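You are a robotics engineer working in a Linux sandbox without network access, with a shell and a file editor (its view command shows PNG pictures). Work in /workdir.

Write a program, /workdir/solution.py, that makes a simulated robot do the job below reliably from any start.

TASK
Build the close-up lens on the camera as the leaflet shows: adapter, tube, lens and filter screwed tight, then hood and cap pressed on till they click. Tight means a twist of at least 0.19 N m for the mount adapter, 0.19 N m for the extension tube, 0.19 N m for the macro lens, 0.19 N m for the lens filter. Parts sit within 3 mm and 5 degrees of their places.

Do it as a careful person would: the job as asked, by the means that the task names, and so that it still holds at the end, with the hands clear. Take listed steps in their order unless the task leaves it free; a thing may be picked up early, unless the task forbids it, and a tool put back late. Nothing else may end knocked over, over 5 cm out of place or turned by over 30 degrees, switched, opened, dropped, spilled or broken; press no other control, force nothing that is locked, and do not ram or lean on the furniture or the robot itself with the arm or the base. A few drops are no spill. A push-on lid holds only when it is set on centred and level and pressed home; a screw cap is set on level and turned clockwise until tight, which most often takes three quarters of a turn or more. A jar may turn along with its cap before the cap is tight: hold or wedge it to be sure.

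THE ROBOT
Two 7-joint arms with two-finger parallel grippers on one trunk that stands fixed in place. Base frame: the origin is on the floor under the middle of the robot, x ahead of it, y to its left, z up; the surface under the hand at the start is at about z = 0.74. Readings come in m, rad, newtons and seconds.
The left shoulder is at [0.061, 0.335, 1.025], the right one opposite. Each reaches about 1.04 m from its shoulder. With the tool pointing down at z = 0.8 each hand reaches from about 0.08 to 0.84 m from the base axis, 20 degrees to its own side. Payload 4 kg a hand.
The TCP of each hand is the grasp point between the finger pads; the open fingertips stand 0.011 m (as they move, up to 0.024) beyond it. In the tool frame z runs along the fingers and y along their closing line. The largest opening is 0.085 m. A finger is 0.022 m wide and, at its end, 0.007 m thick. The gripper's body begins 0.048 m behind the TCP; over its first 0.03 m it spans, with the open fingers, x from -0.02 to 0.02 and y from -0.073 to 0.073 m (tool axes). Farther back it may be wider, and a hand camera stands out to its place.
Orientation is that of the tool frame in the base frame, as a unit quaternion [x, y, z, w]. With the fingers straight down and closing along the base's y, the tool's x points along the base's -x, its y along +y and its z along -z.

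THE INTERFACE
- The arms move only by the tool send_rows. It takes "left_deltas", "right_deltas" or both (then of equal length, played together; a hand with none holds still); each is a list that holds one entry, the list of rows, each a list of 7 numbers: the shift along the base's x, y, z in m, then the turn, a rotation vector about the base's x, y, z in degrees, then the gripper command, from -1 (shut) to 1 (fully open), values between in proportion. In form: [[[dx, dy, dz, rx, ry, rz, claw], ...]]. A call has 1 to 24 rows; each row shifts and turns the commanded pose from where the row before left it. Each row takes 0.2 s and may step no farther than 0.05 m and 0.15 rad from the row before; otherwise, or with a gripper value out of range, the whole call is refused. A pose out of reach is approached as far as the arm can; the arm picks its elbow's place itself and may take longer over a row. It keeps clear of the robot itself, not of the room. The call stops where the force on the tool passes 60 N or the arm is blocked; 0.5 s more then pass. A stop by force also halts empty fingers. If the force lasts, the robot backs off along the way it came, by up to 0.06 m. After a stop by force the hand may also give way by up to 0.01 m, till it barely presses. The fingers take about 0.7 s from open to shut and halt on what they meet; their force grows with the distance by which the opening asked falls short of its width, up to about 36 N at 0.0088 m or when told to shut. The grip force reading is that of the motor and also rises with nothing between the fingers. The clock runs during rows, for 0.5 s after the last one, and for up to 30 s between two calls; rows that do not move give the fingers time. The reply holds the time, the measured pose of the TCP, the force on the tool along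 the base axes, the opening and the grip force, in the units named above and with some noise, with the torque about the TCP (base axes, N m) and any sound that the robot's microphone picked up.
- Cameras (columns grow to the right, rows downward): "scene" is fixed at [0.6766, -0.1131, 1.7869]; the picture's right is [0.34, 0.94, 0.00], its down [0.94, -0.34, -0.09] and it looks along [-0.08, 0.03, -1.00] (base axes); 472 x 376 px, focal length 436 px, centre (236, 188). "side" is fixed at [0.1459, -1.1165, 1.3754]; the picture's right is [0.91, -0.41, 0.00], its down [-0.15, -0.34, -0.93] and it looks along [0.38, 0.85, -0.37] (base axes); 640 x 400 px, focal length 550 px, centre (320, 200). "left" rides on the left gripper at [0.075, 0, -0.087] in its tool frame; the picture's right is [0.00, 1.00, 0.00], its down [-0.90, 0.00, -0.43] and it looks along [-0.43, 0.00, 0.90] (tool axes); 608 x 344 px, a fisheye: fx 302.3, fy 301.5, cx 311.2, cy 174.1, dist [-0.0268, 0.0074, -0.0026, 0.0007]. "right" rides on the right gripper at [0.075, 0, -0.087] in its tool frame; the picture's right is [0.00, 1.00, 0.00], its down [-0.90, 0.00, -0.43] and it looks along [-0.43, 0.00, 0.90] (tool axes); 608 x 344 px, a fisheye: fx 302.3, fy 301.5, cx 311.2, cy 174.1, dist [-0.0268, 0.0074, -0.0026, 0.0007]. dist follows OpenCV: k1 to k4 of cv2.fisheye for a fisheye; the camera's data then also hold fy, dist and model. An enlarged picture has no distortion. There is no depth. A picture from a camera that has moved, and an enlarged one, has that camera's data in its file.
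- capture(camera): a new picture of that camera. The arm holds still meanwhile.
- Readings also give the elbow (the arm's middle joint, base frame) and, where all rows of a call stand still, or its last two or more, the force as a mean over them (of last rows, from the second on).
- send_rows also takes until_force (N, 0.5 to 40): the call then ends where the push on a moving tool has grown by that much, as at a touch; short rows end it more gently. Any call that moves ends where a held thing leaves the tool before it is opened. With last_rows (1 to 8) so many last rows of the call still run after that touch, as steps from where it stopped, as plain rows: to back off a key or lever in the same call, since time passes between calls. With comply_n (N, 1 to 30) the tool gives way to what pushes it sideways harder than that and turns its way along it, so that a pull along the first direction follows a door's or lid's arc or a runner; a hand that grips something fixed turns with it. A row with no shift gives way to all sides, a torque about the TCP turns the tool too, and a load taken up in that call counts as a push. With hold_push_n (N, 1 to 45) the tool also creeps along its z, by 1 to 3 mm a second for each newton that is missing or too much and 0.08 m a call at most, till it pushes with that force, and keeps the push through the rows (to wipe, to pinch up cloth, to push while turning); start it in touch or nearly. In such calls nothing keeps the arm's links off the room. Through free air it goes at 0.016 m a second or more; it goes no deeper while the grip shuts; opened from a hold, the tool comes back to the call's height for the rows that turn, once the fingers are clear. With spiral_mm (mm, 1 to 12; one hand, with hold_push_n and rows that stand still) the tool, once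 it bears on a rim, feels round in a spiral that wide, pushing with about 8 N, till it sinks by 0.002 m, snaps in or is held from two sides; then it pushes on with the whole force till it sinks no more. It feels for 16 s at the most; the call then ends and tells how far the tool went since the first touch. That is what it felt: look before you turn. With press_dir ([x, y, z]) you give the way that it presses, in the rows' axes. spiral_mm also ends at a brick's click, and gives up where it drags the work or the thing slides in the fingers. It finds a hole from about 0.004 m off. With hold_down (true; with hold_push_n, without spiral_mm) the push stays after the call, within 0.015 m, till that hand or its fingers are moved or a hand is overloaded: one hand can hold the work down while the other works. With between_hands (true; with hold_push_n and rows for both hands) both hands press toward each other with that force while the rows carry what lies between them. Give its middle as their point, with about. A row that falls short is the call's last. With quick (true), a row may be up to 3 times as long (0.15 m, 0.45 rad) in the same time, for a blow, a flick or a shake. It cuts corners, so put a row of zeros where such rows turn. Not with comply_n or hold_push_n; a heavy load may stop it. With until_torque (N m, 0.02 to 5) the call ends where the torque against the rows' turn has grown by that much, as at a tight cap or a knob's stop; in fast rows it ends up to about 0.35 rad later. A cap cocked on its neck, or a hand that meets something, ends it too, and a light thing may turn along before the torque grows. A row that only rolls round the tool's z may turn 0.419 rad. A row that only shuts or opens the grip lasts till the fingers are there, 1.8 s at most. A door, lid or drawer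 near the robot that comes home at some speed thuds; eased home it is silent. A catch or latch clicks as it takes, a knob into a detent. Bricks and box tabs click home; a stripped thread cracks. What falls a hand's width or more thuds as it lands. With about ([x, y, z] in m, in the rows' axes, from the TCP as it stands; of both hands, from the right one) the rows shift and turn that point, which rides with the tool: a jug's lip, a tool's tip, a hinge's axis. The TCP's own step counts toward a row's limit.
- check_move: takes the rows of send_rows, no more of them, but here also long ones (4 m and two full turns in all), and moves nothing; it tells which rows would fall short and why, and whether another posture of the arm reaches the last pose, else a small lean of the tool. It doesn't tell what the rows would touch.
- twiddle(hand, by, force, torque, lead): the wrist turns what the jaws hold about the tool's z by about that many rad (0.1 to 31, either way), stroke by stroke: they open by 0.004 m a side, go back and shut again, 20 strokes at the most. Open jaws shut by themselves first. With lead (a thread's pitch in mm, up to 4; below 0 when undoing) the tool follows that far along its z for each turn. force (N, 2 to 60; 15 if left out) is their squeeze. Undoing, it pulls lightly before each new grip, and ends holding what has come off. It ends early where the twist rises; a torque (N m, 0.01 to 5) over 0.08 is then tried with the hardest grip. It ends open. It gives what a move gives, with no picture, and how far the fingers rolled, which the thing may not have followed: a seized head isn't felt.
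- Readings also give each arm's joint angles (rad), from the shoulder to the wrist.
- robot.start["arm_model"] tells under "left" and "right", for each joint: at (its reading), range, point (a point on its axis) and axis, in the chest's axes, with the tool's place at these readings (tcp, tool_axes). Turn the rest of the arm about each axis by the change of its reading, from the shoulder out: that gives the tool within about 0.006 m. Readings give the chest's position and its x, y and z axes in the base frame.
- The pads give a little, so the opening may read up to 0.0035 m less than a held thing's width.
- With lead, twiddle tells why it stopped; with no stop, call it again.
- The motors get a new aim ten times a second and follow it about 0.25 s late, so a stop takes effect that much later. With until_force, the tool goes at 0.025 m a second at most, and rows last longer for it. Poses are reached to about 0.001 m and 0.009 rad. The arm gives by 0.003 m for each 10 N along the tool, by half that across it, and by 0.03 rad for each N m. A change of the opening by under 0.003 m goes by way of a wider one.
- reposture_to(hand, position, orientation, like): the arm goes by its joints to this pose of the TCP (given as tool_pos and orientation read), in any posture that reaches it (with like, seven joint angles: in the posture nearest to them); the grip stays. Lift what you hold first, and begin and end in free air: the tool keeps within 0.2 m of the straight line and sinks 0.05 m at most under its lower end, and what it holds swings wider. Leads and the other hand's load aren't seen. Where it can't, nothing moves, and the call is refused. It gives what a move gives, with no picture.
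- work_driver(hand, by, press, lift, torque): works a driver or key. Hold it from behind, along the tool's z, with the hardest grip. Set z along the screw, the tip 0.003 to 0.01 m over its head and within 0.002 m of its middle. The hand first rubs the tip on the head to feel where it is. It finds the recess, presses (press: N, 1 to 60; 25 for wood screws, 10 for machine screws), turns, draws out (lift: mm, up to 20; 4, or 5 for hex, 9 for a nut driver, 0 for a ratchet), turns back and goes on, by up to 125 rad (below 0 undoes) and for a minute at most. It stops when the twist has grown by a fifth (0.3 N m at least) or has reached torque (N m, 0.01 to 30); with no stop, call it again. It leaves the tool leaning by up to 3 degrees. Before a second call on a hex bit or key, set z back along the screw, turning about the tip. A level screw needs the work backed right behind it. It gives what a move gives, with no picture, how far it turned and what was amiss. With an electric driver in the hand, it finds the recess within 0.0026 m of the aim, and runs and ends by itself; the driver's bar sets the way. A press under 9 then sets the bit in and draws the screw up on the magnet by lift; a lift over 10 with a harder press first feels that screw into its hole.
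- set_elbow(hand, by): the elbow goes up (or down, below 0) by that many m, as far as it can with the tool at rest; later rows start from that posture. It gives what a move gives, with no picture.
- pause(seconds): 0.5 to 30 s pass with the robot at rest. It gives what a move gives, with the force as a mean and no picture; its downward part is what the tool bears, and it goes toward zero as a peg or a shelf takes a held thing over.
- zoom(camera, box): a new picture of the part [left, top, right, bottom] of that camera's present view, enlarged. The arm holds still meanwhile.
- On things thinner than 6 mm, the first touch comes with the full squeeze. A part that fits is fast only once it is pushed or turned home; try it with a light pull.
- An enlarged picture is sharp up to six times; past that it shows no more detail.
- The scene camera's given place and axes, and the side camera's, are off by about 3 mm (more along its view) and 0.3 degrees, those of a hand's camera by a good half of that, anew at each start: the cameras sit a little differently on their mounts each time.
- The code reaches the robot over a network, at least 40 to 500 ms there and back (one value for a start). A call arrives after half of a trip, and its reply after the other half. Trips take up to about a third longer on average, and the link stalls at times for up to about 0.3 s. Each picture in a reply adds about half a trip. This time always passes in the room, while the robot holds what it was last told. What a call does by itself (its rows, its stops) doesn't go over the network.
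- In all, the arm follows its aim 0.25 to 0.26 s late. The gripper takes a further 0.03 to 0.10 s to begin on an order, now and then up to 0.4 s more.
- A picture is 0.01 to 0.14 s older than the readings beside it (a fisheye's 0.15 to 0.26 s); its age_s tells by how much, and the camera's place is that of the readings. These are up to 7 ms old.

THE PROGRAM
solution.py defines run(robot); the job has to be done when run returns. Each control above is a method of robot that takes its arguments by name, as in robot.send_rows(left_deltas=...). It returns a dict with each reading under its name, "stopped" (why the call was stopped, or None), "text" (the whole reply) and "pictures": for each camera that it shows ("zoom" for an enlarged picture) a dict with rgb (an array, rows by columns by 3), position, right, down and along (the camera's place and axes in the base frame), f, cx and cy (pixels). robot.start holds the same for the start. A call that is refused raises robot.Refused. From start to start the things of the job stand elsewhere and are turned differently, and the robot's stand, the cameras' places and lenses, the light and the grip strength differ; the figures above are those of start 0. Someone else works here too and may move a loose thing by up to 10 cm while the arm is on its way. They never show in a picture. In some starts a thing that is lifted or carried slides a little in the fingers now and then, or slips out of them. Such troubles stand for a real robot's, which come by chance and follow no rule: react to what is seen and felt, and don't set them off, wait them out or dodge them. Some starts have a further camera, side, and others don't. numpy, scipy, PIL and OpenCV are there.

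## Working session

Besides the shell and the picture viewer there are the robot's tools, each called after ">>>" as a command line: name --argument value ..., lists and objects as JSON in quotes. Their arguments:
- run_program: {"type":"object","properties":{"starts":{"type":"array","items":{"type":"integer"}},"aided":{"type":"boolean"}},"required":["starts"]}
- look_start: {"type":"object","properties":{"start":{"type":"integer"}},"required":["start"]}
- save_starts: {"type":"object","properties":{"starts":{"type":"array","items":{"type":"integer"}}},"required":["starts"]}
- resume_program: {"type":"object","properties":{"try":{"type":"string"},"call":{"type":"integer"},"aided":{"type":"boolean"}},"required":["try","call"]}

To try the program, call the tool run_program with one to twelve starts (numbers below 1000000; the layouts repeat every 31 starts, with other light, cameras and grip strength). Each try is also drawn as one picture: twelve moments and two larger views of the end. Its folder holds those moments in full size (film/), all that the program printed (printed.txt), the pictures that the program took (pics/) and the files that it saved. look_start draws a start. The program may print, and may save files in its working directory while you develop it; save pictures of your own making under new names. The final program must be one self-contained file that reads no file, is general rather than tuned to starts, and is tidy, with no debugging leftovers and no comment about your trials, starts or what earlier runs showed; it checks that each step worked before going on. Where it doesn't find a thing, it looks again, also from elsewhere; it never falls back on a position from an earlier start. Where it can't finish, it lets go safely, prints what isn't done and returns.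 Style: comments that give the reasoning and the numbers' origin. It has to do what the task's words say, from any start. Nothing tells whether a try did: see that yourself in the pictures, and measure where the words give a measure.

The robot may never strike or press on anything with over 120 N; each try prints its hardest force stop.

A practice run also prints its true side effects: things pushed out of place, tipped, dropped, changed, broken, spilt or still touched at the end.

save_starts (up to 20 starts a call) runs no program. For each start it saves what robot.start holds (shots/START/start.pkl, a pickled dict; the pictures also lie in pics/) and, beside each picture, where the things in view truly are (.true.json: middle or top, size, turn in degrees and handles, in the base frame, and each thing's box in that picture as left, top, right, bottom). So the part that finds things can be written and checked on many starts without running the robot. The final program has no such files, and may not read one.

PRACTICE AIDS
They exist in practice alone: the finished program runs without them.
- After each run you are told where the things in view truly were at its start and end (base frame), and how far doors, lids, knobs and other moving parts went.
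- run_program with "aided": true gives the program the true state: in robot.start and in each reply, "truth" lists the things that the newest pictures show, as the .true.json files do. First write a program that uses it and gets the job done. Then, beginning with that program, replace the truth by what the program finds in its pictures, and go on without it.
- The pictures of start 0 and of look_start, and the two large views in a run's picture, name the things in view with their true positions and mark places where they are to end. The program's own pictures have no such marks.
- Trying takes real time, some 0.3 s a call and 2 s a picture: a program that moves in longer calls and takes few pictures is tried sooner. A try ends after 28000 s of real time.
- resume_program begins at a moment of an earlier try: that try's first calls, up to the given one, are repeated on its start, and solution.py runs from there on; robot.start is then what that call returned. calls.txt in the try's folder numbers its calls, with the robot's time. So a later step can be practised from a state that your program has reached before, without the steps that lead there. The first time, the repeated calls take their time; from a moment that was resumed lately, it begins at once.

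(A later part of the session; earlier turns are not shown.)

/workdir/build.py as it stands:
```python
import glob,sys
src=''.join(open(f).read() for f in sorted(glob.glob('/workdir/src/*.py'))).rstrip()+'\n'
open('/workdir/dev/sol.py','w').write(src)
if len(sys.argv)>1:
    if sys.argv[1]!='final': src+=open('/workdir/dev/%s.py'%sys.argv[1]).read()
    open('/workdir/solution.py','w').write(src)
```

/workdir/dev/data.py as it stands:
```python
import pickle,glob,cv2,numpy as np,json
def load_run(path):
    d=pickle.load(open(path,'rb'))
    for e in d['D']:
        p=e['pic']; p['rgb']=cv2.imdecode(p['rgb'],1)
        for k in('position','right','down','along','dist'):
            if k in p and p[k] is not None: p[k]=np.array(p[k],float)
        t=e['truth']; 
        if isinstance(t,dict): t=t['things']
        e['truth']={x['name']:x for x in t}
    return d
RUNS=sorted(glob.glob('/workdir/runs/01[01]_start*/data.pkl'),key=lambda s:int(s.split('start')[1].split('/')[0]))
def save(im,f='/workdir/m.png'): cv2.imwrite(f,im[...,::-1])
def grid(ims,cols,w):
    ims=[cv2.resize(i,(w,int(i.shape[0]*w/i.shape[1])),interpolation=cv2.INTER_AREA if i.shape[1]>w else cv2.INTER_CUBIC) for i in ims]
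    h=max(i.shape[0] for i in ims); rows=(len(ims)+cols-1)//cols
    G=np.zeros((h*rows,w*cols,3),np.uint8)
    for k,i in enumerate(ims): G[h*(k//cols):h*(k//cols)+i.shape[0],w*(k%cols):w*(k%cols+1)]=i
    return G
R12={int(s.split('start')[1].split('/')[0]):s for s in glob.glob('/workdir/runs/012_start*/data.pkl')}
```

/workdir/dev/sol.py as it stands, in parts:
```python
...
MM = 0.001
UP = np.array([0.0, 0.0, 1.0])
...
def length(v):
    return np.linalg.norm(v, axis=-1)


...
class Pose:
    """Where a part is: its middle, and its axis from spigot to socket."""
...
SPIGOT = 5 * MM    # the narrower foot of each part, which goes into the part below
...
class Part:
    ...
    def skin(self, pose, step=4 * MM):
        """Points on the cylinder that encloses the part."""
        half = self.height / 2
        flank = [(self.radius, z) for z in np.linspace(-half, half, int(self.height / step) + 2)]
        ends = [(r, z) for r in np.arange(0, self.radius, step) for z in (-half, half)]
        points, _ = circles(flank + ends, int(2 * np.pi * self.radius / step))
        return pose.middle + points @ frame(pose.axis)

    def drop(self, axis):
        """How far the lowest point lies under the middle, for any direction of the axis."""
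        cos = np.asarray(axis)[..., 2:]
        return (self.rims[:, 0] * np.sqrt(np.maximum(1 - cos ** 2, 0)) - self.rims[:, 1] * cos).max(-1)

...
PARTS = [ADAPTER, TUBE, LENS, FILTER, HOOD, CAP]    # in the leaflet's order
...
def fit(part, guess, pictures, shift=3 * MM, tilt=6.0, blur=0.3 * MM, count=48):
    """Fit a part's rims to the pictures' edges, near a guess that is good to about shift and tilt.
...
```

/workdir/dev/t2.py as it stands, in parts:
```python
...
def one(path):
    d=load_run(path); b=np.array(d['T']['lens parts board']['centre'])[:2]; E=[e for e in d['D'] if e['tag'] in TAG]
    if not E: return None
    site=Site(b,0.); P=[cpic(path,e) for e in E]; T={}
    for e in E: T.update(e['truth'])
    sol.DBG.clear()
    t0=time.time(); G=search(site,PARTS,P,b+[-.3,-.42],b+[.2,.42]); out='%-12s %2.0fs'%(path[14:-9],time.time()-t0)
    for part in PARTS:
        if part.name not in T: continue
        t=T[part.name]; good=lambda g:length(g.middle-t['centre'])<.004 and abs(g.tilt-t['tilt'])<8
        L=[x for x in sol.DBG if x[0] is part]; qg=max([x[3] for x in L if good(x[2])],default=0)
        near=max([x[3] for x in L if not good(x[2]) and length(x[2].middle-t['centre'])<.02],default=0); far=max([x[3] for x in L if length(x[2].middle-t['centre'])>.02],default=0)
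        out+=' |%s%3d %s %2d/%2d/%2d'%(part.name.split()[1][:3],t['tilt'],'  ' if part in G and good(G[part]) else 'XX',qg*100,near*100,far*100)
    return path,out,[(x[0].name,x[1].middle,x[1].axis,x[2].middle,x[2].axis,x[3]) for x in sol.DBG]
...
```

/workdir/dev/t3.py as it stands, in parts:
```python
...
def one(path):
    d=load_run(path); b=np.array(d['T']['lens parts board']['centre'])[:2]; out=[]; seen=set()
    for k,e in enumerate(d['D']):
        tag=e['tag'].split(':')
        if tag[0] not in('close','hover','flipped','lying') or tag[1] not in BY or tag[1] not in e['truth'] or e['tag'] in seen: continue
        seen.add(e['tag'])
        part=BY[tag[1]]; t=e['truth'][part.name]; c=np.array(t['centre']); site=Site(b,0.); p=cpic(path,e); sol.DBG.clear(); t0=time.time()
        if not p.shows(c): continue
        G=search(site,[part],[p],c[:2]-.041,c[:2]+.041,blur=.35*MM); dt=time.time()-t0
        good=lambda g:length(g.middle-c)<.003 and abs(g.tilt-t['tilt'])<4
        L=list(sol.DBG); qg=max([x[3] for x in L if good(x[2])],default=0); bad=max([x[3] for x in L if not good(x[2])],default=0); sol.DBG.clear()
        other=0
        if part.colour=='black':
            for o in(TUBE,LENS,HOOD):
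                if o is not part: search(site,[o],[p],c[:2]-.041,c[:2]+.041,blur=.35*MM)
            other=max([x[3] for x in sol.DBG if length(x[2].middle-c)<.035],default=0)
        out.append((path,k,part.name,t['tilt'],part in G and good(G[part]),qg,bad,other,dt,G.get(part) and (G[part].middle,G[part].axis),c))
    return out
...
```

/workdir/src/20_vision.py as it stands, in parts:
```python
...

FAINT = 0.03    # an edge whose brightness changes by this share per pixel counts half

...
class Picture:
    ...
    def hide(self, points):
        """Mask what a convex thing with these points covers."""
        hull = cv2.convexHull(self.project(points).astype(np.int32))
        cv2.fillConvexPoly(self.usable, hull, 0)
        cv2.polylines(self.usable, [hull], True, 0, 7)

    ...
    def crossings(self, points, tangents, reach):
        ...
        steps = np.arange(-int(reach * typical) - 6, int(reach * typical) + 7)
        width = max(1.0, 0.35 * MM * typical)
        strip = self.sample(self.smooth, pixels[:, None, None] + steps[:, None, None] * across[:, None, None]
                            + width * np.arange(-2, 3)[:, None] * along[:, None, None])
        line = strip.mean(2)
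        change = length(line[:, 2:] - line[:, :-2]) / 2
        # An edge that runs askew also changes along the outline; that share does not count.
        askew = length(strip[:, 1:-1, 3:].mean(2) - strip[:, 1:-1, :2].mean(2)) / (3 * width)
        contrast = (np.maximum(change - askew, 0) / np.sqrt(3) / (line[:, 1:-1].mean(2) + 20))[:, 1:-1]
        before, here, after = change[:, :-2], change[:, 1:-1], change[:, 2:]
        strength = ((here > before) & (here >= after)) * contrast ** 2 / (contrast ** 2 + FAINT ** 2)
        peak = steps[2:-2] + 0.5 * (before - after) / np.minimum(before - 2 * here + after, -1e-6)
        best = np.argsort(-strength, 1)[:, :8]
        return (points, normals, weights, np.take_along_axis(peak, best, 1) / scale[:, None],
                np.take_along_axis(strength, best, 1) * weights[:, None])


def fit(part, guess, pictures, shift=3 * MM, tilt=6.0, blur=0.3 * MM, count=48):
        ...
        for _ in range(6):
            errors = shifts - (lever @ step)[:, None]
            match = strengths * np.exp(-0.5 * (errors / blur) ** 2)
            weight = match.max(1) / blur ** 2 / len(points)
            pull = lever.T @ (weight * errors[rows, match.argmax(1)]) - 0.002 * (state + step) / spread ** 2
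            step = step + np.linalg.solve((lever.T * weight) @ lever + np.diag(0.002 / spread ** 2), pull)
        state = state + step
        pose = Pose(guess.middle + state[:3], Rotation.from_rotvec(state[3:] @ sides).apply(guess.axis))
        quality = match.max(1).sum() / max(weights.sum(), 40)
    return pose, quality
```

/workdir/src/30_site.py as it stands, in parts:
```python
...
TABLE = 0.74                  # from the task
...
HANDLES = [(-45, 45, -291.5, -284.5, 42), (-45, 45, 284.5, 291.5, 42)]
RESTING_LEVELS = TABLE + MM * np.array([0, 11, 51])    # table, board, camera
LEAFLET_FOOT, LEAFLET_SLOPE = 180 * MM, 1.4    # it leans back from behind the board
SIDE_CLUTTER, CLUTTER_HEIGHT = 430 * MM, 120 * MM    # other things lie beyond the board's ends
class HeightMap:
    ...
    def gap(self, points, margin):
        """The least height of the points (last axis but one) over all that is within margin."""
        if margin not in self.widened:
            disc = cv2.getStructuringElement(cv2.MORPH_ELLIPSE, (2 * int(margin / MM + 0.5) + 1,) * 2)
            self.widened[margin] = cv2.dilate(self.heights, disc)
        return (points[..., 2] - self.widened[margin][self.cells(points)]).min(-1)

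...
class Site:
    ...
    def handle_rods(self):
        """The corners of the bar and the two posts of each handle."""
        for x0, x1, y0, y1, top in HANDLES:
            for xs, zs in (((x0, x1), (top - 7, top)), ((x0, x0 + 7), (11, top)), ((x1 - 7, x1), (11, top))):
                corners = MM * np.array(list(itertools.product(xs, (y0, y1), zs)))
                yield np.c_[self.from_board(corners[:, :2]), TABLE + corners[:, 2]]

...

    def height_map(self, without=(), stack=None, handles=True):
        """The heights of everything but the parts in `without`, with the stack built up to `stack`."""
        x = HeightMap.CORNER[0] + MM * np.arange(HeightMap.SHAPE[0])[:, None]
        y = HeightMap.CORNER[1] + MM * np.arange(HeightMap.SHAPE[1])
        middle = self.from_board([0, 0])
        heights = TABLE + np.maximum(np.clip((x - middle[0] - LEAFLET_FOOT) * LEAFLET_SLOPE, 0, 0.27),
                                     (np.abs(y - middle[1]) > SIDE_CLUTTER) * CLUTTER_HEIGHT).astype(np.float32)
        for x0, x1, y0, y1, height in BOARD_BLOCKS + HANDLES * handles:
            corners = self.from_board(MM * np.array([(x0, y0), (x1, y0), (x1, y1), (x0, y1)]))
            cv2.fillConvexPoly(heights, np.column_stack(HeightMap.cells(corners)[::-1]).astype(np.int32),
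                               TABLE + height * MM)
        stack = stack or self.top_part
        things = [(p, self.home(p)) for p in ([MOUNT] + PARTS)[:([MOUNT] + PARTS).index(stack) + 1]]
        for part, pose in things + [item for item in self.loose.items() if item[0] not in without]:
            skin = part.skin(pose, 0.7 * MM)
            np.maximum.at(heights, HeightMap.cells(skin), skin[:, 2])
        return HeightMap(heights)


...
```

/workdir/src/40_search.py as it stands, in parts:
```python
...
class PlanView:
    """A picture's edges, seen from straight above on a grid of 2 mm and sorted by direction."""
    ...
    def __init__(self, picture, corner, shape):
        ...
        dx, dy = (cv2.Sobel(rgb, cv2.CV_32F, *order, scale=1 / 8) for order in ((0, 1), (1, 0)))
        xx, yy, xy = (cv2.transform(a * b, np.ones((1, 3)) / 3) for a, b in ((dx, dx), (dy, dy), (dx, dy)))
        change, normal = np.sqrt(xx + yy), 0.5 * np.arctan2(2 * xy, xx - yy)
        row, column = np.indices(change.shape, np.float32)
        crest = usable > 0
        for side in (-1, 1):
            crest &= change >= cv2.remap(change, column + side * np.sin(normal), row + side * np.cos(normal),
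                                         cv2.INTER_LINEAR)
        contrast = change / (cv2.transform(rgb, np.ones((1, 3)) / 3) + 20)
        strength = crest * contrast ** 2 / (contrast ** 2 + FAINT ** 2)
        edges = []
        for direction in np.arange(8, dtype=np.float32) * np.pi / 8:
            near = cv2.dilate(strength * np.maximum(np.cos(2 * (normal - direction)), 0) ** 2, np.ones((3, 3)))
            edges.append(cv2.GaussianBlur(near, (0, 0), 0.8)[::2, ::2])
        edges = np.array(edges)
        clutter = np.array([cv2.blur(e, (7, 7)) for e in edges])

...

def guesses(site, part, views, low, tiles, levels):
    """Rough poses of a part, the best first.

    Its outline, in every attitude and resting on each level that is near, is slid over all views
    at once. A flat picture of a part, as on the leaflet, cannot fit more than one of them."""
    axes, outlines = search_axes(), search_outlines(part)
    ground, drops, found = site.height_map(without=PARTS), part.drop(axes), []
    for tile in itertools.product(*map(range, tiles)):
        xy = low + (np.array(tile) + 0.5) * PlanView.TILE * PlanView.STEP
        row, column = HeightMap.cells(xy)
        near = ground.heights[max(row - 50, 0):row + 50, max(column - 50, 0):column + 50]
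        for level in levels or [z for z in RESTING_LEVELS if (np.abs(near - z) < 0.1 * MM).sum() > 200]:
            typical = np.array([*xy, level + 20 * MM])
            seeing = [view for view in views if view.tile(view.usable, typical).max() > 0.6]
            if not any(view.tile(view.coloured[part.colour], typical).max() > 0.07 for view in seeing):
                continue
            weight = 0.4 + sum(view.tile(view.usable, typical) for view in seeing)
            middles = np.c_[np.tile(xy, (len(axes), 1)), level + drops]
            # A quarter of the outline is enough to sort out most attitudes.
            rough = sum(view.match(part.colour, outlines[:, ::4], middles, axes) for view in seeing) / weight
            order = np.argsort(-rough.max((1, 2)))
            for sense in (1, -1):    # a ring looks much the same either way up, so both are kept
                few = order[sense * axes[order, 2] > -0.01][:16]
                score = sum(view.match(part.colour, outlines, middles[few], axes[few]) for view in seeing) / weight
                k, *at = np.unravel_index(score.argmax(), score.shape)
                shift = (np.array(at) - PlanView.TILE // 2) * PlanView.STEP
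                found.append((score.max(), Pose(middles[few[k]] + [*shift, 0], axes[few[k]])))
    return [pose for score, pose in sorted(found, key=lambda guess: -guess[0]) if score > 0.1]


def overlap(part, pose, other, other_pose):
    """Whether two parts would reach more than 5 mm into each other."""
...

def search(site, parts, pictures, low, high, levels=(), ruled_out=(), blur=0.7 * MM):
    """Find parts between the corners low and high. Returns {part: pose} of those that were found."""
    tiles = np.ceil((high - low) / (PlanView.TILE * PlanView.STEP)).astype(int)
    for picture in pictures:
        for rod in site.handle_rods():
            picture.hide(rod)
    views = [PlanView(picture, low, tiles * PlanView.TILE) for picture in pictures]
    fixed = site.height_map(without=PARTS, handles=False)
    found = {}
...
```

View /workdir/m.png

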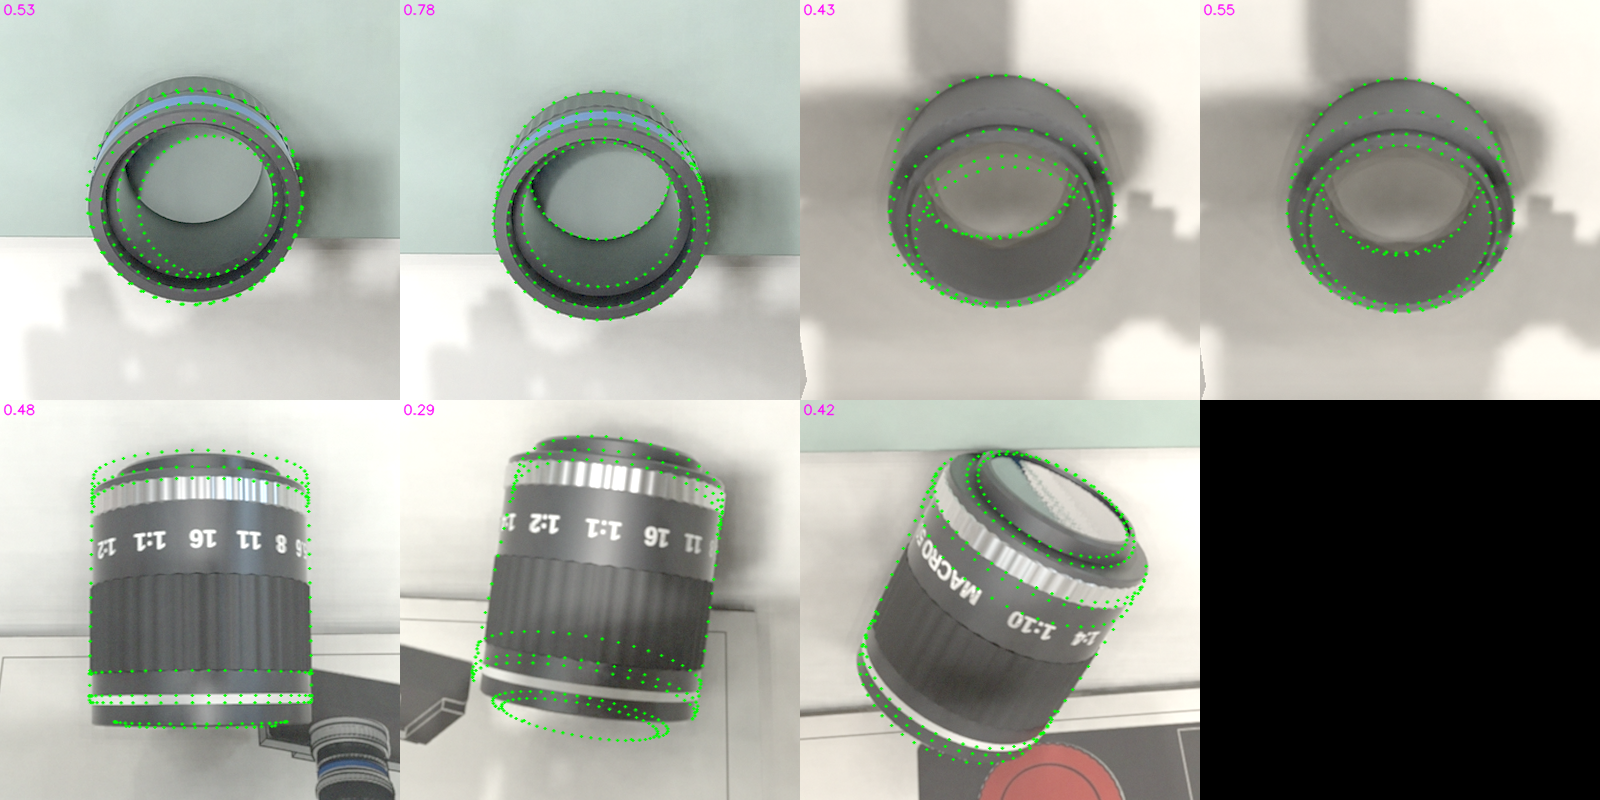

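```bash
cd /workdir; python3 - <<'E'
s=open('src/40_search.py').read()
a=s.index("def search(site")
s=s[:a]+'''def settle(part, starts, pictures, blur):
    """The best (pose, quality) from some starts at one place, and from the poses that look like it."""
    def best_from(poses):
        R=[fit(part, pose, pictures, 4 * MM, 9.0, blur, count=32) for pose in poses]
        DBG.extend((part,g,*r) for g,r in zip(poses,R))
        return max(R, key=lambda r: r[1])

    pose, quality = best_from(starts)
    if quality < 0.25:
        return pose, quality
    likes = [pose, Pose(pose.middle + SPIGOT * pose.axis, -pose.axis)]
    if abs(pose.axis[2]) > 0.8:
        level = RESTING_LEVELS[np.abs(RESTING_LEVELS + part.height / 2 - pose.middle[2]).argmin()]
        likes += [Pose([*pose.middle[:2], level + part.height / 2], sense * UP) for sense in (1, -1)]
    return max((pose, quality), best_from(likes), key=lambda r: r[1])


def search(site, parts, pictures, low, high, blur, levels=(), ruled_out=()):
    """Find parts between the corners low and high. Returns {part: (pose, quality)} of those found."""
    for picture in pictures:
        for rod in site.handle_rods():
            picture.hide(rod)
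    tiles = np.ceil((high - low) / (PlanView.TILE * PlanView.STEP)).astype(int)
    views = [PlanView(picture, low, tiles * PlanView.TILE) for picture in pictures]
    fixed = site.height_map(without=PARTS, certain=True)
    found = {}
    # The easy colours go first, and what they take is not offered to the others again.
    for colour in ("red", "gold", "black", "silver"):
        choices = []
        for part in (part for part in parts if part.colour == colour):
            places = []
            for guess in guesses(fixed, part, views, low, tiles, levels):
                if (fixed.gap(part.skin(guess), 0) < -12 * MM
                        or any(overlap(part, guess, other, pose) for other, (pose, _) in found.items())
                        or any(other is part and length(guess.middle - at) < 15 * MM for other, at in ruled_out)):
                    continue
                same = [place for place in places if length(guess.middle - place[0].middle) < 20 * MM]
                if same:
                    same[0].append(guess)
                elif len(places) < 4:
                    places.append([guess])
            results = [settle(part, place[:4], pictures, blur) for place in places]
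            choices.append([(part, None, 0.0)] + [(part, *result) for result in results if result[1] > 0.3])
        for choice in sorted(itertools.product(*choices), key=lambda choice: -sum(c[2] for c in choice)):
            placed = [(part, pose) for part, pose, _ in choice if pose]
            if not any(overlap(*a, *b) for a, b in itertools.combinations(placed, 2)):
                found.update((part, (pose, quality)) for part, pose, quality in choice if pose)
                break
    return found
DBG=[]

'''
s=s.replace("def guesses(site, part,","def guesses(ground, part,").replace("ground, drops, found = site.height_map(without=PARTS), part.drop(axes), []","drops, found = part.drop(axes), []")
s=s.replace("    return [pose for score, pose in sorted(found, key=lambda guess: -guess[0]) if score > 0.1]","    found.sort(key=lambda guess: -guess[0])\n    return [pose for score, pose in found if score > 0.45 * found[0][0]]")
open('src/40_search.py','w').write(s)
s=open('src/30_site.py').read()
s=s.replace("stack=None, handles=True):","stack=None, certain=False):").replace("HANDLES * handles:","([] if certain else HANDLES):")
s=s.replace('''with the stack built up to `stack`."""''','''with the stack built up to `stack`.

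        With `certain`, only what no part can be inside of: no handles, no guesses about the surroundings."""''')
s=s.replace('''        heights = TABLE + np.maximum(np.clip((x - middle[0] - LEAFLET_FOOT) * LEAFLET_SLOPE, 0, 0.27),
                                     (np.abs(y - middle[1]) > SIDE_CLUTTER) * CLUTTER_HEIGHT).astype(np.float32)
''','''        surroundings = np.maximum(np.clip((x - middle[0] - LEAFLET_FOOT) * LEAFLET_SLOPE, 0, 0.27),
                                  (np.abs(y - middle[1]) > SIDE_CLUTTER) * CLUTTER_HEIGHT)
        heights = (TABLE + surroundings * (not certain)).astype(np.float32)
''')
open('src/30_site.py','w').write(s)
s=open('dev/t2.py').read()
s=s.replace("b+[.2,.42]);","b+[.2,.42],.7*MM); G={k:v[0] for k,v in G.items()};")
s=s.replace("'  ' if part in G and good(G[part]) else 'XX'","'  ' if part in G and good(G[part]) else '~~' if part in G and length(G[part].middle-t['centre'])<.012 else 'XX'")
open('dev/t2.py','w').write(s)
s=open('dev/t3.py').read()
s=s.replace("blur=.35*MM); dt","blur=.35*MM); G={k:v[0] for k,v in G.items()}; dt")
open('dev/t3.py','w').write(s)
E
python3 build.py; cd dev; OMP_NUM_THREADS=1 timeout 570 python3 t3.py; OMP_NUM_THREADS=1 timeout 400 python3 t2.py survey
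```

```text
mount adapter 20 19.0 good [0.602 0.65  0.722] margin [-0.006  0.162  0.263] other [0. 0. 0.] 0.8592246294021606
extension tube 20 20.0 good [0.653 0.694 0.766] margin [0.07  0.084 0.262] other [0.539 0.604 0.617] 0.8613818168640137
macro lens 23 22.0 good [0.    0.653 0.814] margin [-0.296  0.198  0.27 ] other [0.503 0.557 0.586] 1.0103051040483557
lens filter 18 18.0 good [0.753 0.767 0.841] margin [0.    0.123 0.22 ] other [0. 0. 0.] 0.659623556666904
lens hood 23 22.0 good [0.    0.563 0.754] margin [-0.831  0.132  0.292] other [0.453 0.499 0.577] 0.797004222869873
hood cap 22 22.0 good [0.672 0.755 0.819] margin [0.139 0.194 0.311] other [0. 0. 0.] 0.5392387238415804
010_start13 (11, 'macro lens', 59) [0.    0.296 0.456] None [0.772 0.028 0.776]
010_start13 (15, 'mount adapter', 23) [0.692 0.699 0.   ] (468.1 -230.2 758.0 tilt 16.0 az 166) [ 0.47  -0.229  0.757]
012_start16 (0, 'lens hood', 0) [0.    0.831 0.526] (597.8 150.7 767.1 tilt 0.5 az -72) [0.582 0.167 0.766]
011_start1   28s |ada  0 XX  0/39/43 |tub  0    48/41/37 |len  0    49/41/31 |fil  0    48/46/ 0 |hoo  0    48/36/40 |cap 27 XX  0/54/81
010_start2   26s |ada  0    54/41/41 |tub  0    52/35/33 |len  0    58/49/ 0 |fil 23    49/48/ 0 |hoo 23    48/38/40 |cap  0 ~~ 42/46/ 0
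010_start3   24s |ada  0    44/32/39 |tub 30    43/34/36 |len  8 ~~ 43/43/27 |fil  0    51/42/ 0 |hoo  0    50/36/42 |cap  0 ~~ 47/51/ 0
011_start5   23s |ada  8    55/45/42 |tub  0    47/34/32 |len  0    54/46/36 |fil  0    57/56/ 0 |hoo 17    46/31/41 |cap  0    46/42/ 0
011_start7   29s |ada  0    58/36/42 |tub 22    53/45/40 |len  0    63/52/34 |fil 22    44/35/ 0 |hoo  0    56/43/44 |cap  0 ~~ 44/51/ 0
010_start9   27s |ada  0    60/48/37 |tub 24    50/36/35 |len 59    53/40/35 |fil  0    45/39/ 0 |hoo  0    47/34/42 |cap 19 ~~ 39/44/31
011_start10  32s |ada  0    61/57/35 |tub  0    43/36/34 |len  0    55/45/ 0 |fil 28    50/48/ 0 |hoo  0    49/35/34 |cap  0 ~~ 44/48/ 0
010_start12  29s |ada 20    49/35/39 |tub  9    53/41/38 |len 17    60/56/32 |fil  0    58/54/ 0 |hoo  0    50/35/43 |cap  0 ~~ 42/43/ 0
010_start13  29s |ada 23 ~~  0/45/41 |tub 28    38/30/42 |len 59 ~~ 46/48/35 |fil  0    49/49/ 0 |hoo  0    50/42/44 |cap  7 ~~ 29/36/21
011_start14  29s |ada  0    52/36/40 |tub  0    56/40/52 |len  0    58/47/44 |fil  0    58/49/38 |hoo  0    61/53/48 |cap  0    47/44/ 0
011_start17  29s |ada  0    46/43/46 |tub 29    49/33/36 |len  0    51/46/27 |fil  0    51/42/ 0 |hoo  0    54/38/38 |cap 27 ~~ 51/57/ 0
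010_start19  26s |ada 20    46/37/38 |tub 26    40/34/46 |len 55    51/46/44 |fil  0 ~~ 59/59/ 0 |hoo 17    66/49/35 |cap  0 ~~ 42/42/ 0
010_start22  24s |ada  0    62/49/43 |tub  0    49/40/38 |len 70    49/39/28 |fil  0    59/51/ 0 |hoo  0    52/37/45 |cap  0    49/44/ 0
011_start23  25s |ada  0 XX 34/27/44 |tub  0    51/38/39 |len  0    54/47/36 |fil 28    55/47/ 0 |hoo  0    55/43/42 |cap 29    50/47/ 0
010_start26  22s |ada 27    45/32/38 |tub 26    43/42/38 |len 90    45/37/32 |fil 16    55/49/ 0 |hoo  0    50/42/39 |cap  0 ~~ 45/49/ 0
011_start28  20s |ada  0    62/47/37 |tub  9    43/42/42 |len  0    58/51/35 |fil  0    51/44/ 0 |hoo  0    48/39/49 |cap  0 ~~ 46/52/ 0
010_start30  24s |ada 30 XX 35/25/40 |tub  0    50/40/42 |len  0    57/51/38 |fil  0    50/41/ 0 |hoo  0    52/43/41 |cap 15    47/43/ 0
012_start21  24s |ada  0    53/40/39 |tub 25    36/36/33 |len  0    47/41/22 |fil  0 ~~  0/52/ 0 |hoo 20    52/37/38 |cap 19    46/42/ 0
012_start29  24s |ada 90    40/25/37 |tub  0 ~~  0/37/34 |len  0 ~~  0/50/30 |fil  0    37/36/ 0 |hoo  0    42/34/34 |cap180    52/43/ 0
012_start16  27s |ada  0    52/48/47 |tub 23    48/43/38 |len  0    49/42/36 |fil  0    49/40/ 0 |hoo180    51/44/39 |cap180    50/43/ 0
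012_start24  23s |ada  0    49/38/44 |tub 18 ~~ 35/36/40 |len180    54/50/29 |fil  0    44/41/ 0 |hoo180    53/46/36 |cap  0 ~~ 39/42/ 0
012_start25  24s |ada 16 XX 26/26/44 |tub180    44/38/40 |len180    59/47/34 |fil  0    53/42/ 0 |hoo  0    51/39/36 |cap  7 ~~ 46/49/ 0
012_start15  22s |ada  0    50/37/40 |tub  0    46/35/32 |len 90    49/42/28 |fil  0 ~~  0/53/ 0 |hoo 19 XX 47/44/51 |cap  7    44/41/ 0
012_start11  22s |ada  8 XX 36/26/43 |tub 18    52/40/46 |len 90    71/50/40 |fil 29    55/46/ 0 |hoo  0    62/51/64 |cap  0 ~~ 47/48/ 0
```

```bash
cd /workdir; python3 - <<'E'
s=open('src/20_vision.py').read()
s=s.replace("FAINT = 0.03 ","FAINT = 0.014 ").replace("mean(2) + 20)","mean(2) + 40)").replace("match.max(1).sum() / max(weights.sum(), 40)","match.max(1).sum() / max(weights.sum(), 2.5 * count)")
open('src/20_vision.py','w').write(s)
s=open('src/40_search.py').read()
s=s.replace("/ 3) + 20)","/ 3) + 40)")
open('src/40_search.py','w').write(s)
E
python3 build.py; cd dev; OMP_NUM_THREADS=1 timeout 570 python3 t3.py; OMP_NUM_THREADS=1 timeout 420 python3 t2.py survey
```

```text
mount adapter 20 20.0 good [0.695 0.748 0.796] margin [0.039 0.168 0.281] other [0. 0. 0.] 0.8012995958328247
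extension tube 20 20.0 good [0.711 0.742 0.808] margin [0.084 0.127 0.273] other [0.582 0.645 0.659] 0.8079833030700684
macro lens 23 22.0 good [0.    0.68  0.851] margin [-0.306  0.15   0.265] other [0.533 0.585 0.636] 0.9809729638306991
lens filter 18 18.0 good [0.781 0.807 0.878] margin [0.041 0.124 0.197] other [0. 0. 0.] 0.5988898409737481
lens hood 23 22.0 good [0.    0.655 0.818] margin [-0.89   0.169  0.32 ] other [0.511 0.573 0.663] 0.7778148858443551
hood cap 22 22.0 good [0.712 0.802 0.86 ] margin [0.091 0.218 0.323] other [0. 0. 0.] 0.5239051688801158
010_start13 (11, 'macro lens', 59) [0.    0.306 0.318] (772.7 27.1 769.8 tilt 75.4 az -8) [0.772 0.028 0.776]
012_start16 (0, 'lens hood', 0) [0.    0.89  0.577] (597.8 150.7 767.1 tilt 0.5 az -70) [0.582 0.167 0.766]
011_start1   25s |ada  0 ~~  0/44/37 |tub  0    52/45/40 |len  0    51/43/37 |fil  0    49/47/ 0 |hoo  0    50/39/43 |cap 27 ~~  0/57/26
010_start2   23s |ada  0    58/45/42 |tub  0    54/39/36 |len  0    60/51/ 0 |fil 23    51/51/ 0 |hoo 23    50/48/43 |cap  0 ~~ 44/48/ 0
010_start3   31s |ada  0    50/35/42 |tub 30    45/36/38 |len  8 ~~ 44/45/29 |fil  0    52/46/ 0 |hoo  0    52/40/45 |cap  0 ~~ 53/54/ 1
011_start5   31s |ada  8    59/47/44 |tub  0    49/34/35 |len  0    56/49/38 |fil  0 ~~ 57/58/ 0 |hoo 17    48/33/38 |cap  0    52/44/ 0
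011_start7   44s |ada  0    63/40/44 |tub 22    56/48/43 |len  0    65/54/38 |fil 22    46/37/ 0 |hoo  0    59/47/46 |cap  0 ~~ 46/53/ 0
010_start9   39s |ada  0    63/50/40 |tub 24    51/39/38 |len 59    55/43/37 |fil  0    47/41/ 0 |hoo  0    49/37/43 |cap 19 ~~ 41/46/31
011_start10  37s |ada  0    65/60/37 |tub  0    45/37/36 |len  0    58/48/ 0 |fil 28    52/49/ 0 |hoo  0    51/37/36 |cap  0 ~~ 49/53/ 0
010_start12  35s |ada 20    56/42/40 |tub  9    54/42/42 |len 17    63/59/34 |fil  0    61/56/ 0 |hoo  0    52/37/46 |cap  0    47/45/ 0
010_start13  35s |ada 23    57/46/43 |tub 28    40/34/47 |len 59 ~~ 49/50/40 |fil  0    52/51/ 0 |hoo  0    54/52/53 |cap  7 ~~ 32/38/22
011_start14  34s |ada  0    58/39/42 |tub  0    58/42/57 |len  0    61/50/48 |fil  0    59/50/40 |hoo  0    65/57/51 |cap  0    52/46/ 0
011_start17  32s |ada  0    50/42/48 |tub 29    51/37/38 |len  0    54/48/34 |fil  0    53/43/ 0 |hoo  0    55/39/42 |cap 27 ~~ 54/59/ 0
010_start19  28s |ada 20    53/42/40 |tub 26    42/35/51 |len 55    53/47/48 |fil  0 ~~ 60/61/ 0 |hoo 17    70/53/36 |cap  0    47/42/ 0
010_start22  31s |ada  0    64/50/40 |tub  0    52/43/40 |len 70    51/40/30 |fil  0    60/53/ 0 |hoo  0    55/42/46 |cap  0    56/46/ 0
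011_start23  31s |ada  0 XX 40/32/45 |tub  0    53/40/41 |len  0    56/49/37 |fil 28    57/49/ 0 |hoo  0    57/45/44 |cap 29    55/49/ 0
010_start26  28s |ada 27    51/38/40 |tub 26    45/43/43 |len 90    47/39/35 |fil 16    57/55/ 0 |hoo  0    54/46/41 |cap  0 ~~ 50/51/ 0
011_start28  26s |ada  0    65/49/37 |tub  9    47/45/47 |len  0    60/53/34 |fil  0    54/46/ 0 |hoo  0    51/42/46 |cap  0 ~~ 48/54/11
010_start30  27s |ada 30 XX 40/29/42 |tub  0    53/42/46 |len  0    61/53/40 |fil  0    52/44/ 0 |hoo  0    56/46/42 |cap 15    52/45/ 0
012_start21  26s |ada  0    58/42/40 |tub 25    38/38/37 |len  0    49/43/24 |fil  0 ~~  0/55/ 0 |hoo 20    56/40/36 |cap 19    51/44/ 0
012_start29  27s |ada 90    44/ 0/38 |tub  0 ~~  0/39/36 |len  0 ~~  0/52/32 |fil  0    39/38/ 0 |hoo  0    44/35/35 |cap180    55/44/ 0
012_start16  29s |ada  0    56/50/49 |tub 23    50/46/41 |len  0    52/43/39 |fil  0    51/42/ 0 |hoo180    55/48/44 |cap180    53/45/ 0
012_start24  22s |ada  0    54/41/46 |tub 18    37/37/44 |len180    57/53/31 |fil  0    47/42/ 0 |hoo180    55/49/39 |cap  0 ~~ 44/44/ 0
012_start25  23s |ada 16 XX 35/30/45 |tub180    48/41/45 |len180    62/49/39 |fil  0    55/44/ 0 |hoo  0    55/43/38 |cap  7 ~~ 52/55/ 0
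012_start15  24s |ada  0    56/41/42 |tub  0    48/38/34 |len 90    51/41/32 |fil  0 ~~  0/55/ 0 |hoo 19 XX 51/47/53 |cap  7    49/43/ 0
012_start11  25s |ada  8 XX 43/31/55 |tub 18    55/42/50 |len 90    69/54/45 |fil 29    57/48/ 0 |hoo  0 XX 66/54/67 |cap  0    51/51/ 0
```

```bash
cd /workdir
python3 - <<'E'
s=open('src/40_search.py').read()
s=s.replace("""            choices.append([(part, None, 0.0)] + [(part, *result) for result in results if result[1] > 0.3])
""","""            choices.append([(part, None, 0.0)] + [(part, pose, quality) for pose, quality in results
                                                  if quality > 0.3 and fixed.gap(part.skin(pose), 0) > -8 * MM])
""")
open('src/40_search.py','w').write(s)
E
grep -rh "check_move" -A3 runs/012_start16/calls.txt | head; grep -rh "in reach\|fall short\|falls short" runs/*/printed.txt runs/*/log.txt 2>/dev/null | sort | uniq -c | sort -rn | head; grep -rh "twist" runs/*/printed.txt runs/*/log.txt 2>/dev/null | cut -c1-400 | head -8; ls runs | tail -30; head -12 runs/012_start16/calls.txt
```

```text
      1 {'stopped': None, 'text': 'right hand would fall short: row 1 (row 1: joint 6, 7 at its end (1 is at the shoulder); short by 0.001 m and 0.367 rad; another posture of the arm reaches the last pose)', 'right hand would fall short': 'row 1 (row 1: joint 6, 7 at its end (1 is at the shoulder); short by 0.001 m and 0.367 rad; another posture of the arm reaches the last pose)', 'truth': [{'name': 'mount adapter', 'centre': [0.541, -0.14, 0.76], 'size': [0.056, 0.056, 0.019], 'yaw': 50.0, 'tilt': 0, 'foot_top_z': [0.751, 0.77]}, {'name': 'extension tube', 'centre': [0.654, 0.175, 0.767], 'size': [0.05, 0.05, 0.033], 'yaw': 81.0, 'tilt': 0, 'foot_top_z': [0.751, 0.784]}, {'name': 'macro lens', 'centre': [0.669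, -0.253, 0.782], 'size': [0.054, 0.054, 0.063], 'yaw': -80.0, 'tilt': 0, 'foot_top_z': [0.751, 0.814]}, {'name': 'lens filter', 'centre': [0.573, 0.04, 0.757], 'size': [0.052, 0.052, 0.013], 'yaw': 89.0, 'tilt': 0, 'foot_top_z': [0.751, 0.764]}, {'name': 'lens hood', 'centre': [0.758, -0.077, 0.766], 'size': [0.054, 0.054, 0.031], 'yaw': 85.0, 'tilt': 0, 'foot_top_z': [0.751, 0.782]}, {'name': 'hood cap', 'centre': [0.75, -0.16, 0.758], 'size': [0.056, 0.056, 0.014], 'yaw': 86.0, 'tilt': 0, 'foot_top_z': [0.751, 0.765]}, {'name': 'studio camera', 'centre': [0.659, -0.058, 0.775], 'size': [0.126, 0.092, 0.049], 'yaw': -90.0, 'tilt': 0, 'foot_top_z': [0.751, 0.8]}, {'name': 'lens parts board', 'centre': [0.65, -0.07, 0.761], 'size': [0.6, 0.24, 0.042], 'yaw': -90.0, 'tilt': 0, 'foot_top_z': [0.74, 0.782]}], 'pictures': {}}
      1 {'stopped': None, 'text': 'right hand would fall short: row 1 (row 1: joint 4 at its end (1 is at the shoulder); short by 0.144 m and 0.0 rad; no clear posture reaches the last pose from here)', 'right hand would fall short': 'row 1 (row 1: joint 4 at its end (1 is at the shoulder); short by 0.144 m and 0.0 rad; no clear posture reaches the last pose from here)', 'truth': [{'name': 'mount adapter', 'centre': [0.541, -0.14, 0.76], 'size': [0.056, 0.056, 0.019], 'yaw': 50.0, 'tilt': 0, 'foot_top_z': [0.751, 0.77]}, {'name': 'extension tube', 'centre': [0.654, 0.175, 0.767], 'size': [0.05, 0.05, 0.033], 'yaw': 81.0, 'tilt': 0, 'foot_top_z': [0.751, 0.784]}, {'name': 'macro lens', 'centre': [0.669, -0.253, 0.782], 'size': [0.054, 0.054, 0.063], 'yaw': -80.0, 'tilt': 0, 'foot_top_z': [0.751, 0.814]}, {'name': 'lens filter', 'centre': [0.573, 0.04, 0.757], 'size': [0.052, 0.052, 0.013], 'yaw': 89.0, 'tilt': 0, 'foot_top_z': [0.751, 0.764]}, {'name': 'lens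 hood', 'centre': [0.758, -0.077, 0.766], 'size': [0.054, 0.054, 0.031], 'yaw': 85.0, 'tilt': 0, 'foot_top_z': [0.751, 0.782]}, {'name': 'hood cap', 'centre': [0.75, -0.16, 0.758], 'size': [0.056, 0.056, 0.014], 'yaw': 86.0, 'tilt': 0, 'foot_top_z': [0.751, 0.765]}, {'name': 'studio camera', 'centre': [0.659, -0.058, 0.775], 'size': [0.126, 0.092, 0.049], 'yaw': -90.0, 'tilt': 0, 'foot_top_z': [0.751, 0.8]}, {'name': 'lens parts board', 'centre': [0.65, -0.07, 0.761], 'size': [0.6, 0.24, 0.042], 'yaw': -90.0, 'tilt': 0, 'foot_top_z': [0.74, 0.782]}], 'pictures': {}}
      1 {'stopped': None, 'text': 'every row is in reach', 'every row is in reach': '', 'truth': [{'name': 'mount adapter', 'centre': [0.541, -0.14, 0.76], 'size': [0.056, 0.056, 0.019], 'yaw': 50.0, 'tilt': 0, 'foot_top_z': [0.751, 0.77]}, {'name': 'extension tube', 'centre': [0.654, 0.175, 0.767], 'size': [0.05, 0.05, 0.033], 'yaw': 81.0, 'tilt': 0, 'foot_top_z': [0.751, 0.784]}, {'name': 'macro lens', 'centre': [0.669, -0.253, 0.782], 'size': [0.054, 0.054, 0.063], 'yaw': -80.0, 'tilt': 0, 'foot_top_z': [0.751, 0.814]}, {'name': 'lens filter', 'centre': [0.573, 0.04, 0.757], 'size': [0.052, 0.052, 0.013], 'yaw': 89.0, 'tilt': 0, 'foot_top_z': [0.751, 0.764]}, {'name': 'lens hood', 'centre': [0.758, -0.077, 0.766], 'size': [0.054, 0.054, 0.031], 'yaw': 85.0, 'tilt': 0, 'foot_top_z': [0.751, 0.782]}, {'name': 'hood cap', 'centre': [0.75, -0.16, 0.758], 'size': [0.056, 0.056, 0.014], 'yaw': 86.0, 'tilt': 0, 'foot_top_z': [0.751, 0.765]}, {'name': 'studio camera', 'centre': [0.659, -0.058, 0.775], 'size': [0.126, 0.092, 0.049], 'yaw': -90.0, 'tilt': 0, 'foot_top_z': [0.751, 0.8]}, {'name': 'lens parts board', 'centre': [0.65, -0.07, 0.761], 'size': [0.6, 0.24, 0.042], 'yaw': -90.0, 'tilt': 0, 'foot_top_z': [0.74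, 0.782]}], 'pictures': {}}
tw t 95.9 p [ 0.6463 -0.0705  0.8215] tilt 0.69 yaw 96.4 F [ 0.3 -0.4  0.2] M [ 0.03 -0.04  0.02] w 0.0697 gf 0.0 j7 -1.717 stop the twist at the wrist rose to the torque asked for
    ['fingers rolled: 0.541', 'strokes: 2', 'stopped: the twist at the wrist rose to the torque asked for'] ([0.645, -0.07, 0.801], 54.0, 0, [0.791, 0.81])
tw t 223.8 p [ 0.6458 -0.0685  0.8398] tilt 0.69 yaw 94.9 F [ 0.1  0.3 -0.7] M [0.03 0.   0.01] w 0.0726 gf 0.1 j7 -1.77 stop the twist at the wrist rose to the torque asked for
    ['fingers rolled: 0.541', 'strokes: 2', 'stopped: the twist at the wrist rose to the torque asked for'] ([0.646, -0.07, 0.822], 89.0, 0, [0.805, 0.838])
tw t 322.5 p [ 0.6454 -0.0698  0.8887] tilt 1.04 yaw 95.4 F [ 0.   0.7 -0.4] M [-0.02  0.01  0.01] w 0.0678 gf 0.1 j7 -1.791 stop the twist at the wrist rose to the torque asked for
    ['fingers rolled: 0.541', 'strokes: 2', 'stopped: the twist at the wrist rose to the torque asked for'] ([0.646, -0.07, 0.865], -75.0, 0, [0.833, 0.896])
010_start26
010_start3
010_start30
010_start31
010_start62
010_start9
011_start0
011_start1
011_start10
011_start14
011_start17
011_start23
011_start28
011_start31
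011_start5
011_start62
011_start7
011_start93
012_start11
012_start14
012_start15
012_start16
012_start21
012_start24
012_start25
012_start29
012_start31
012_start4
012_start6
012_start8
1 2.2 s send_rows
2 2.4 s capture
3 5.7 s send_rows
4 7.1 s send_rows
5 7.2 s zoom
6 7.5 s capture
7 7.7 s capture
8 8.6 s send_rows
9 9.8 s send_rows
10 11.2 s send_rows
11 11.4 s zoom
12 11.6 s capture
```

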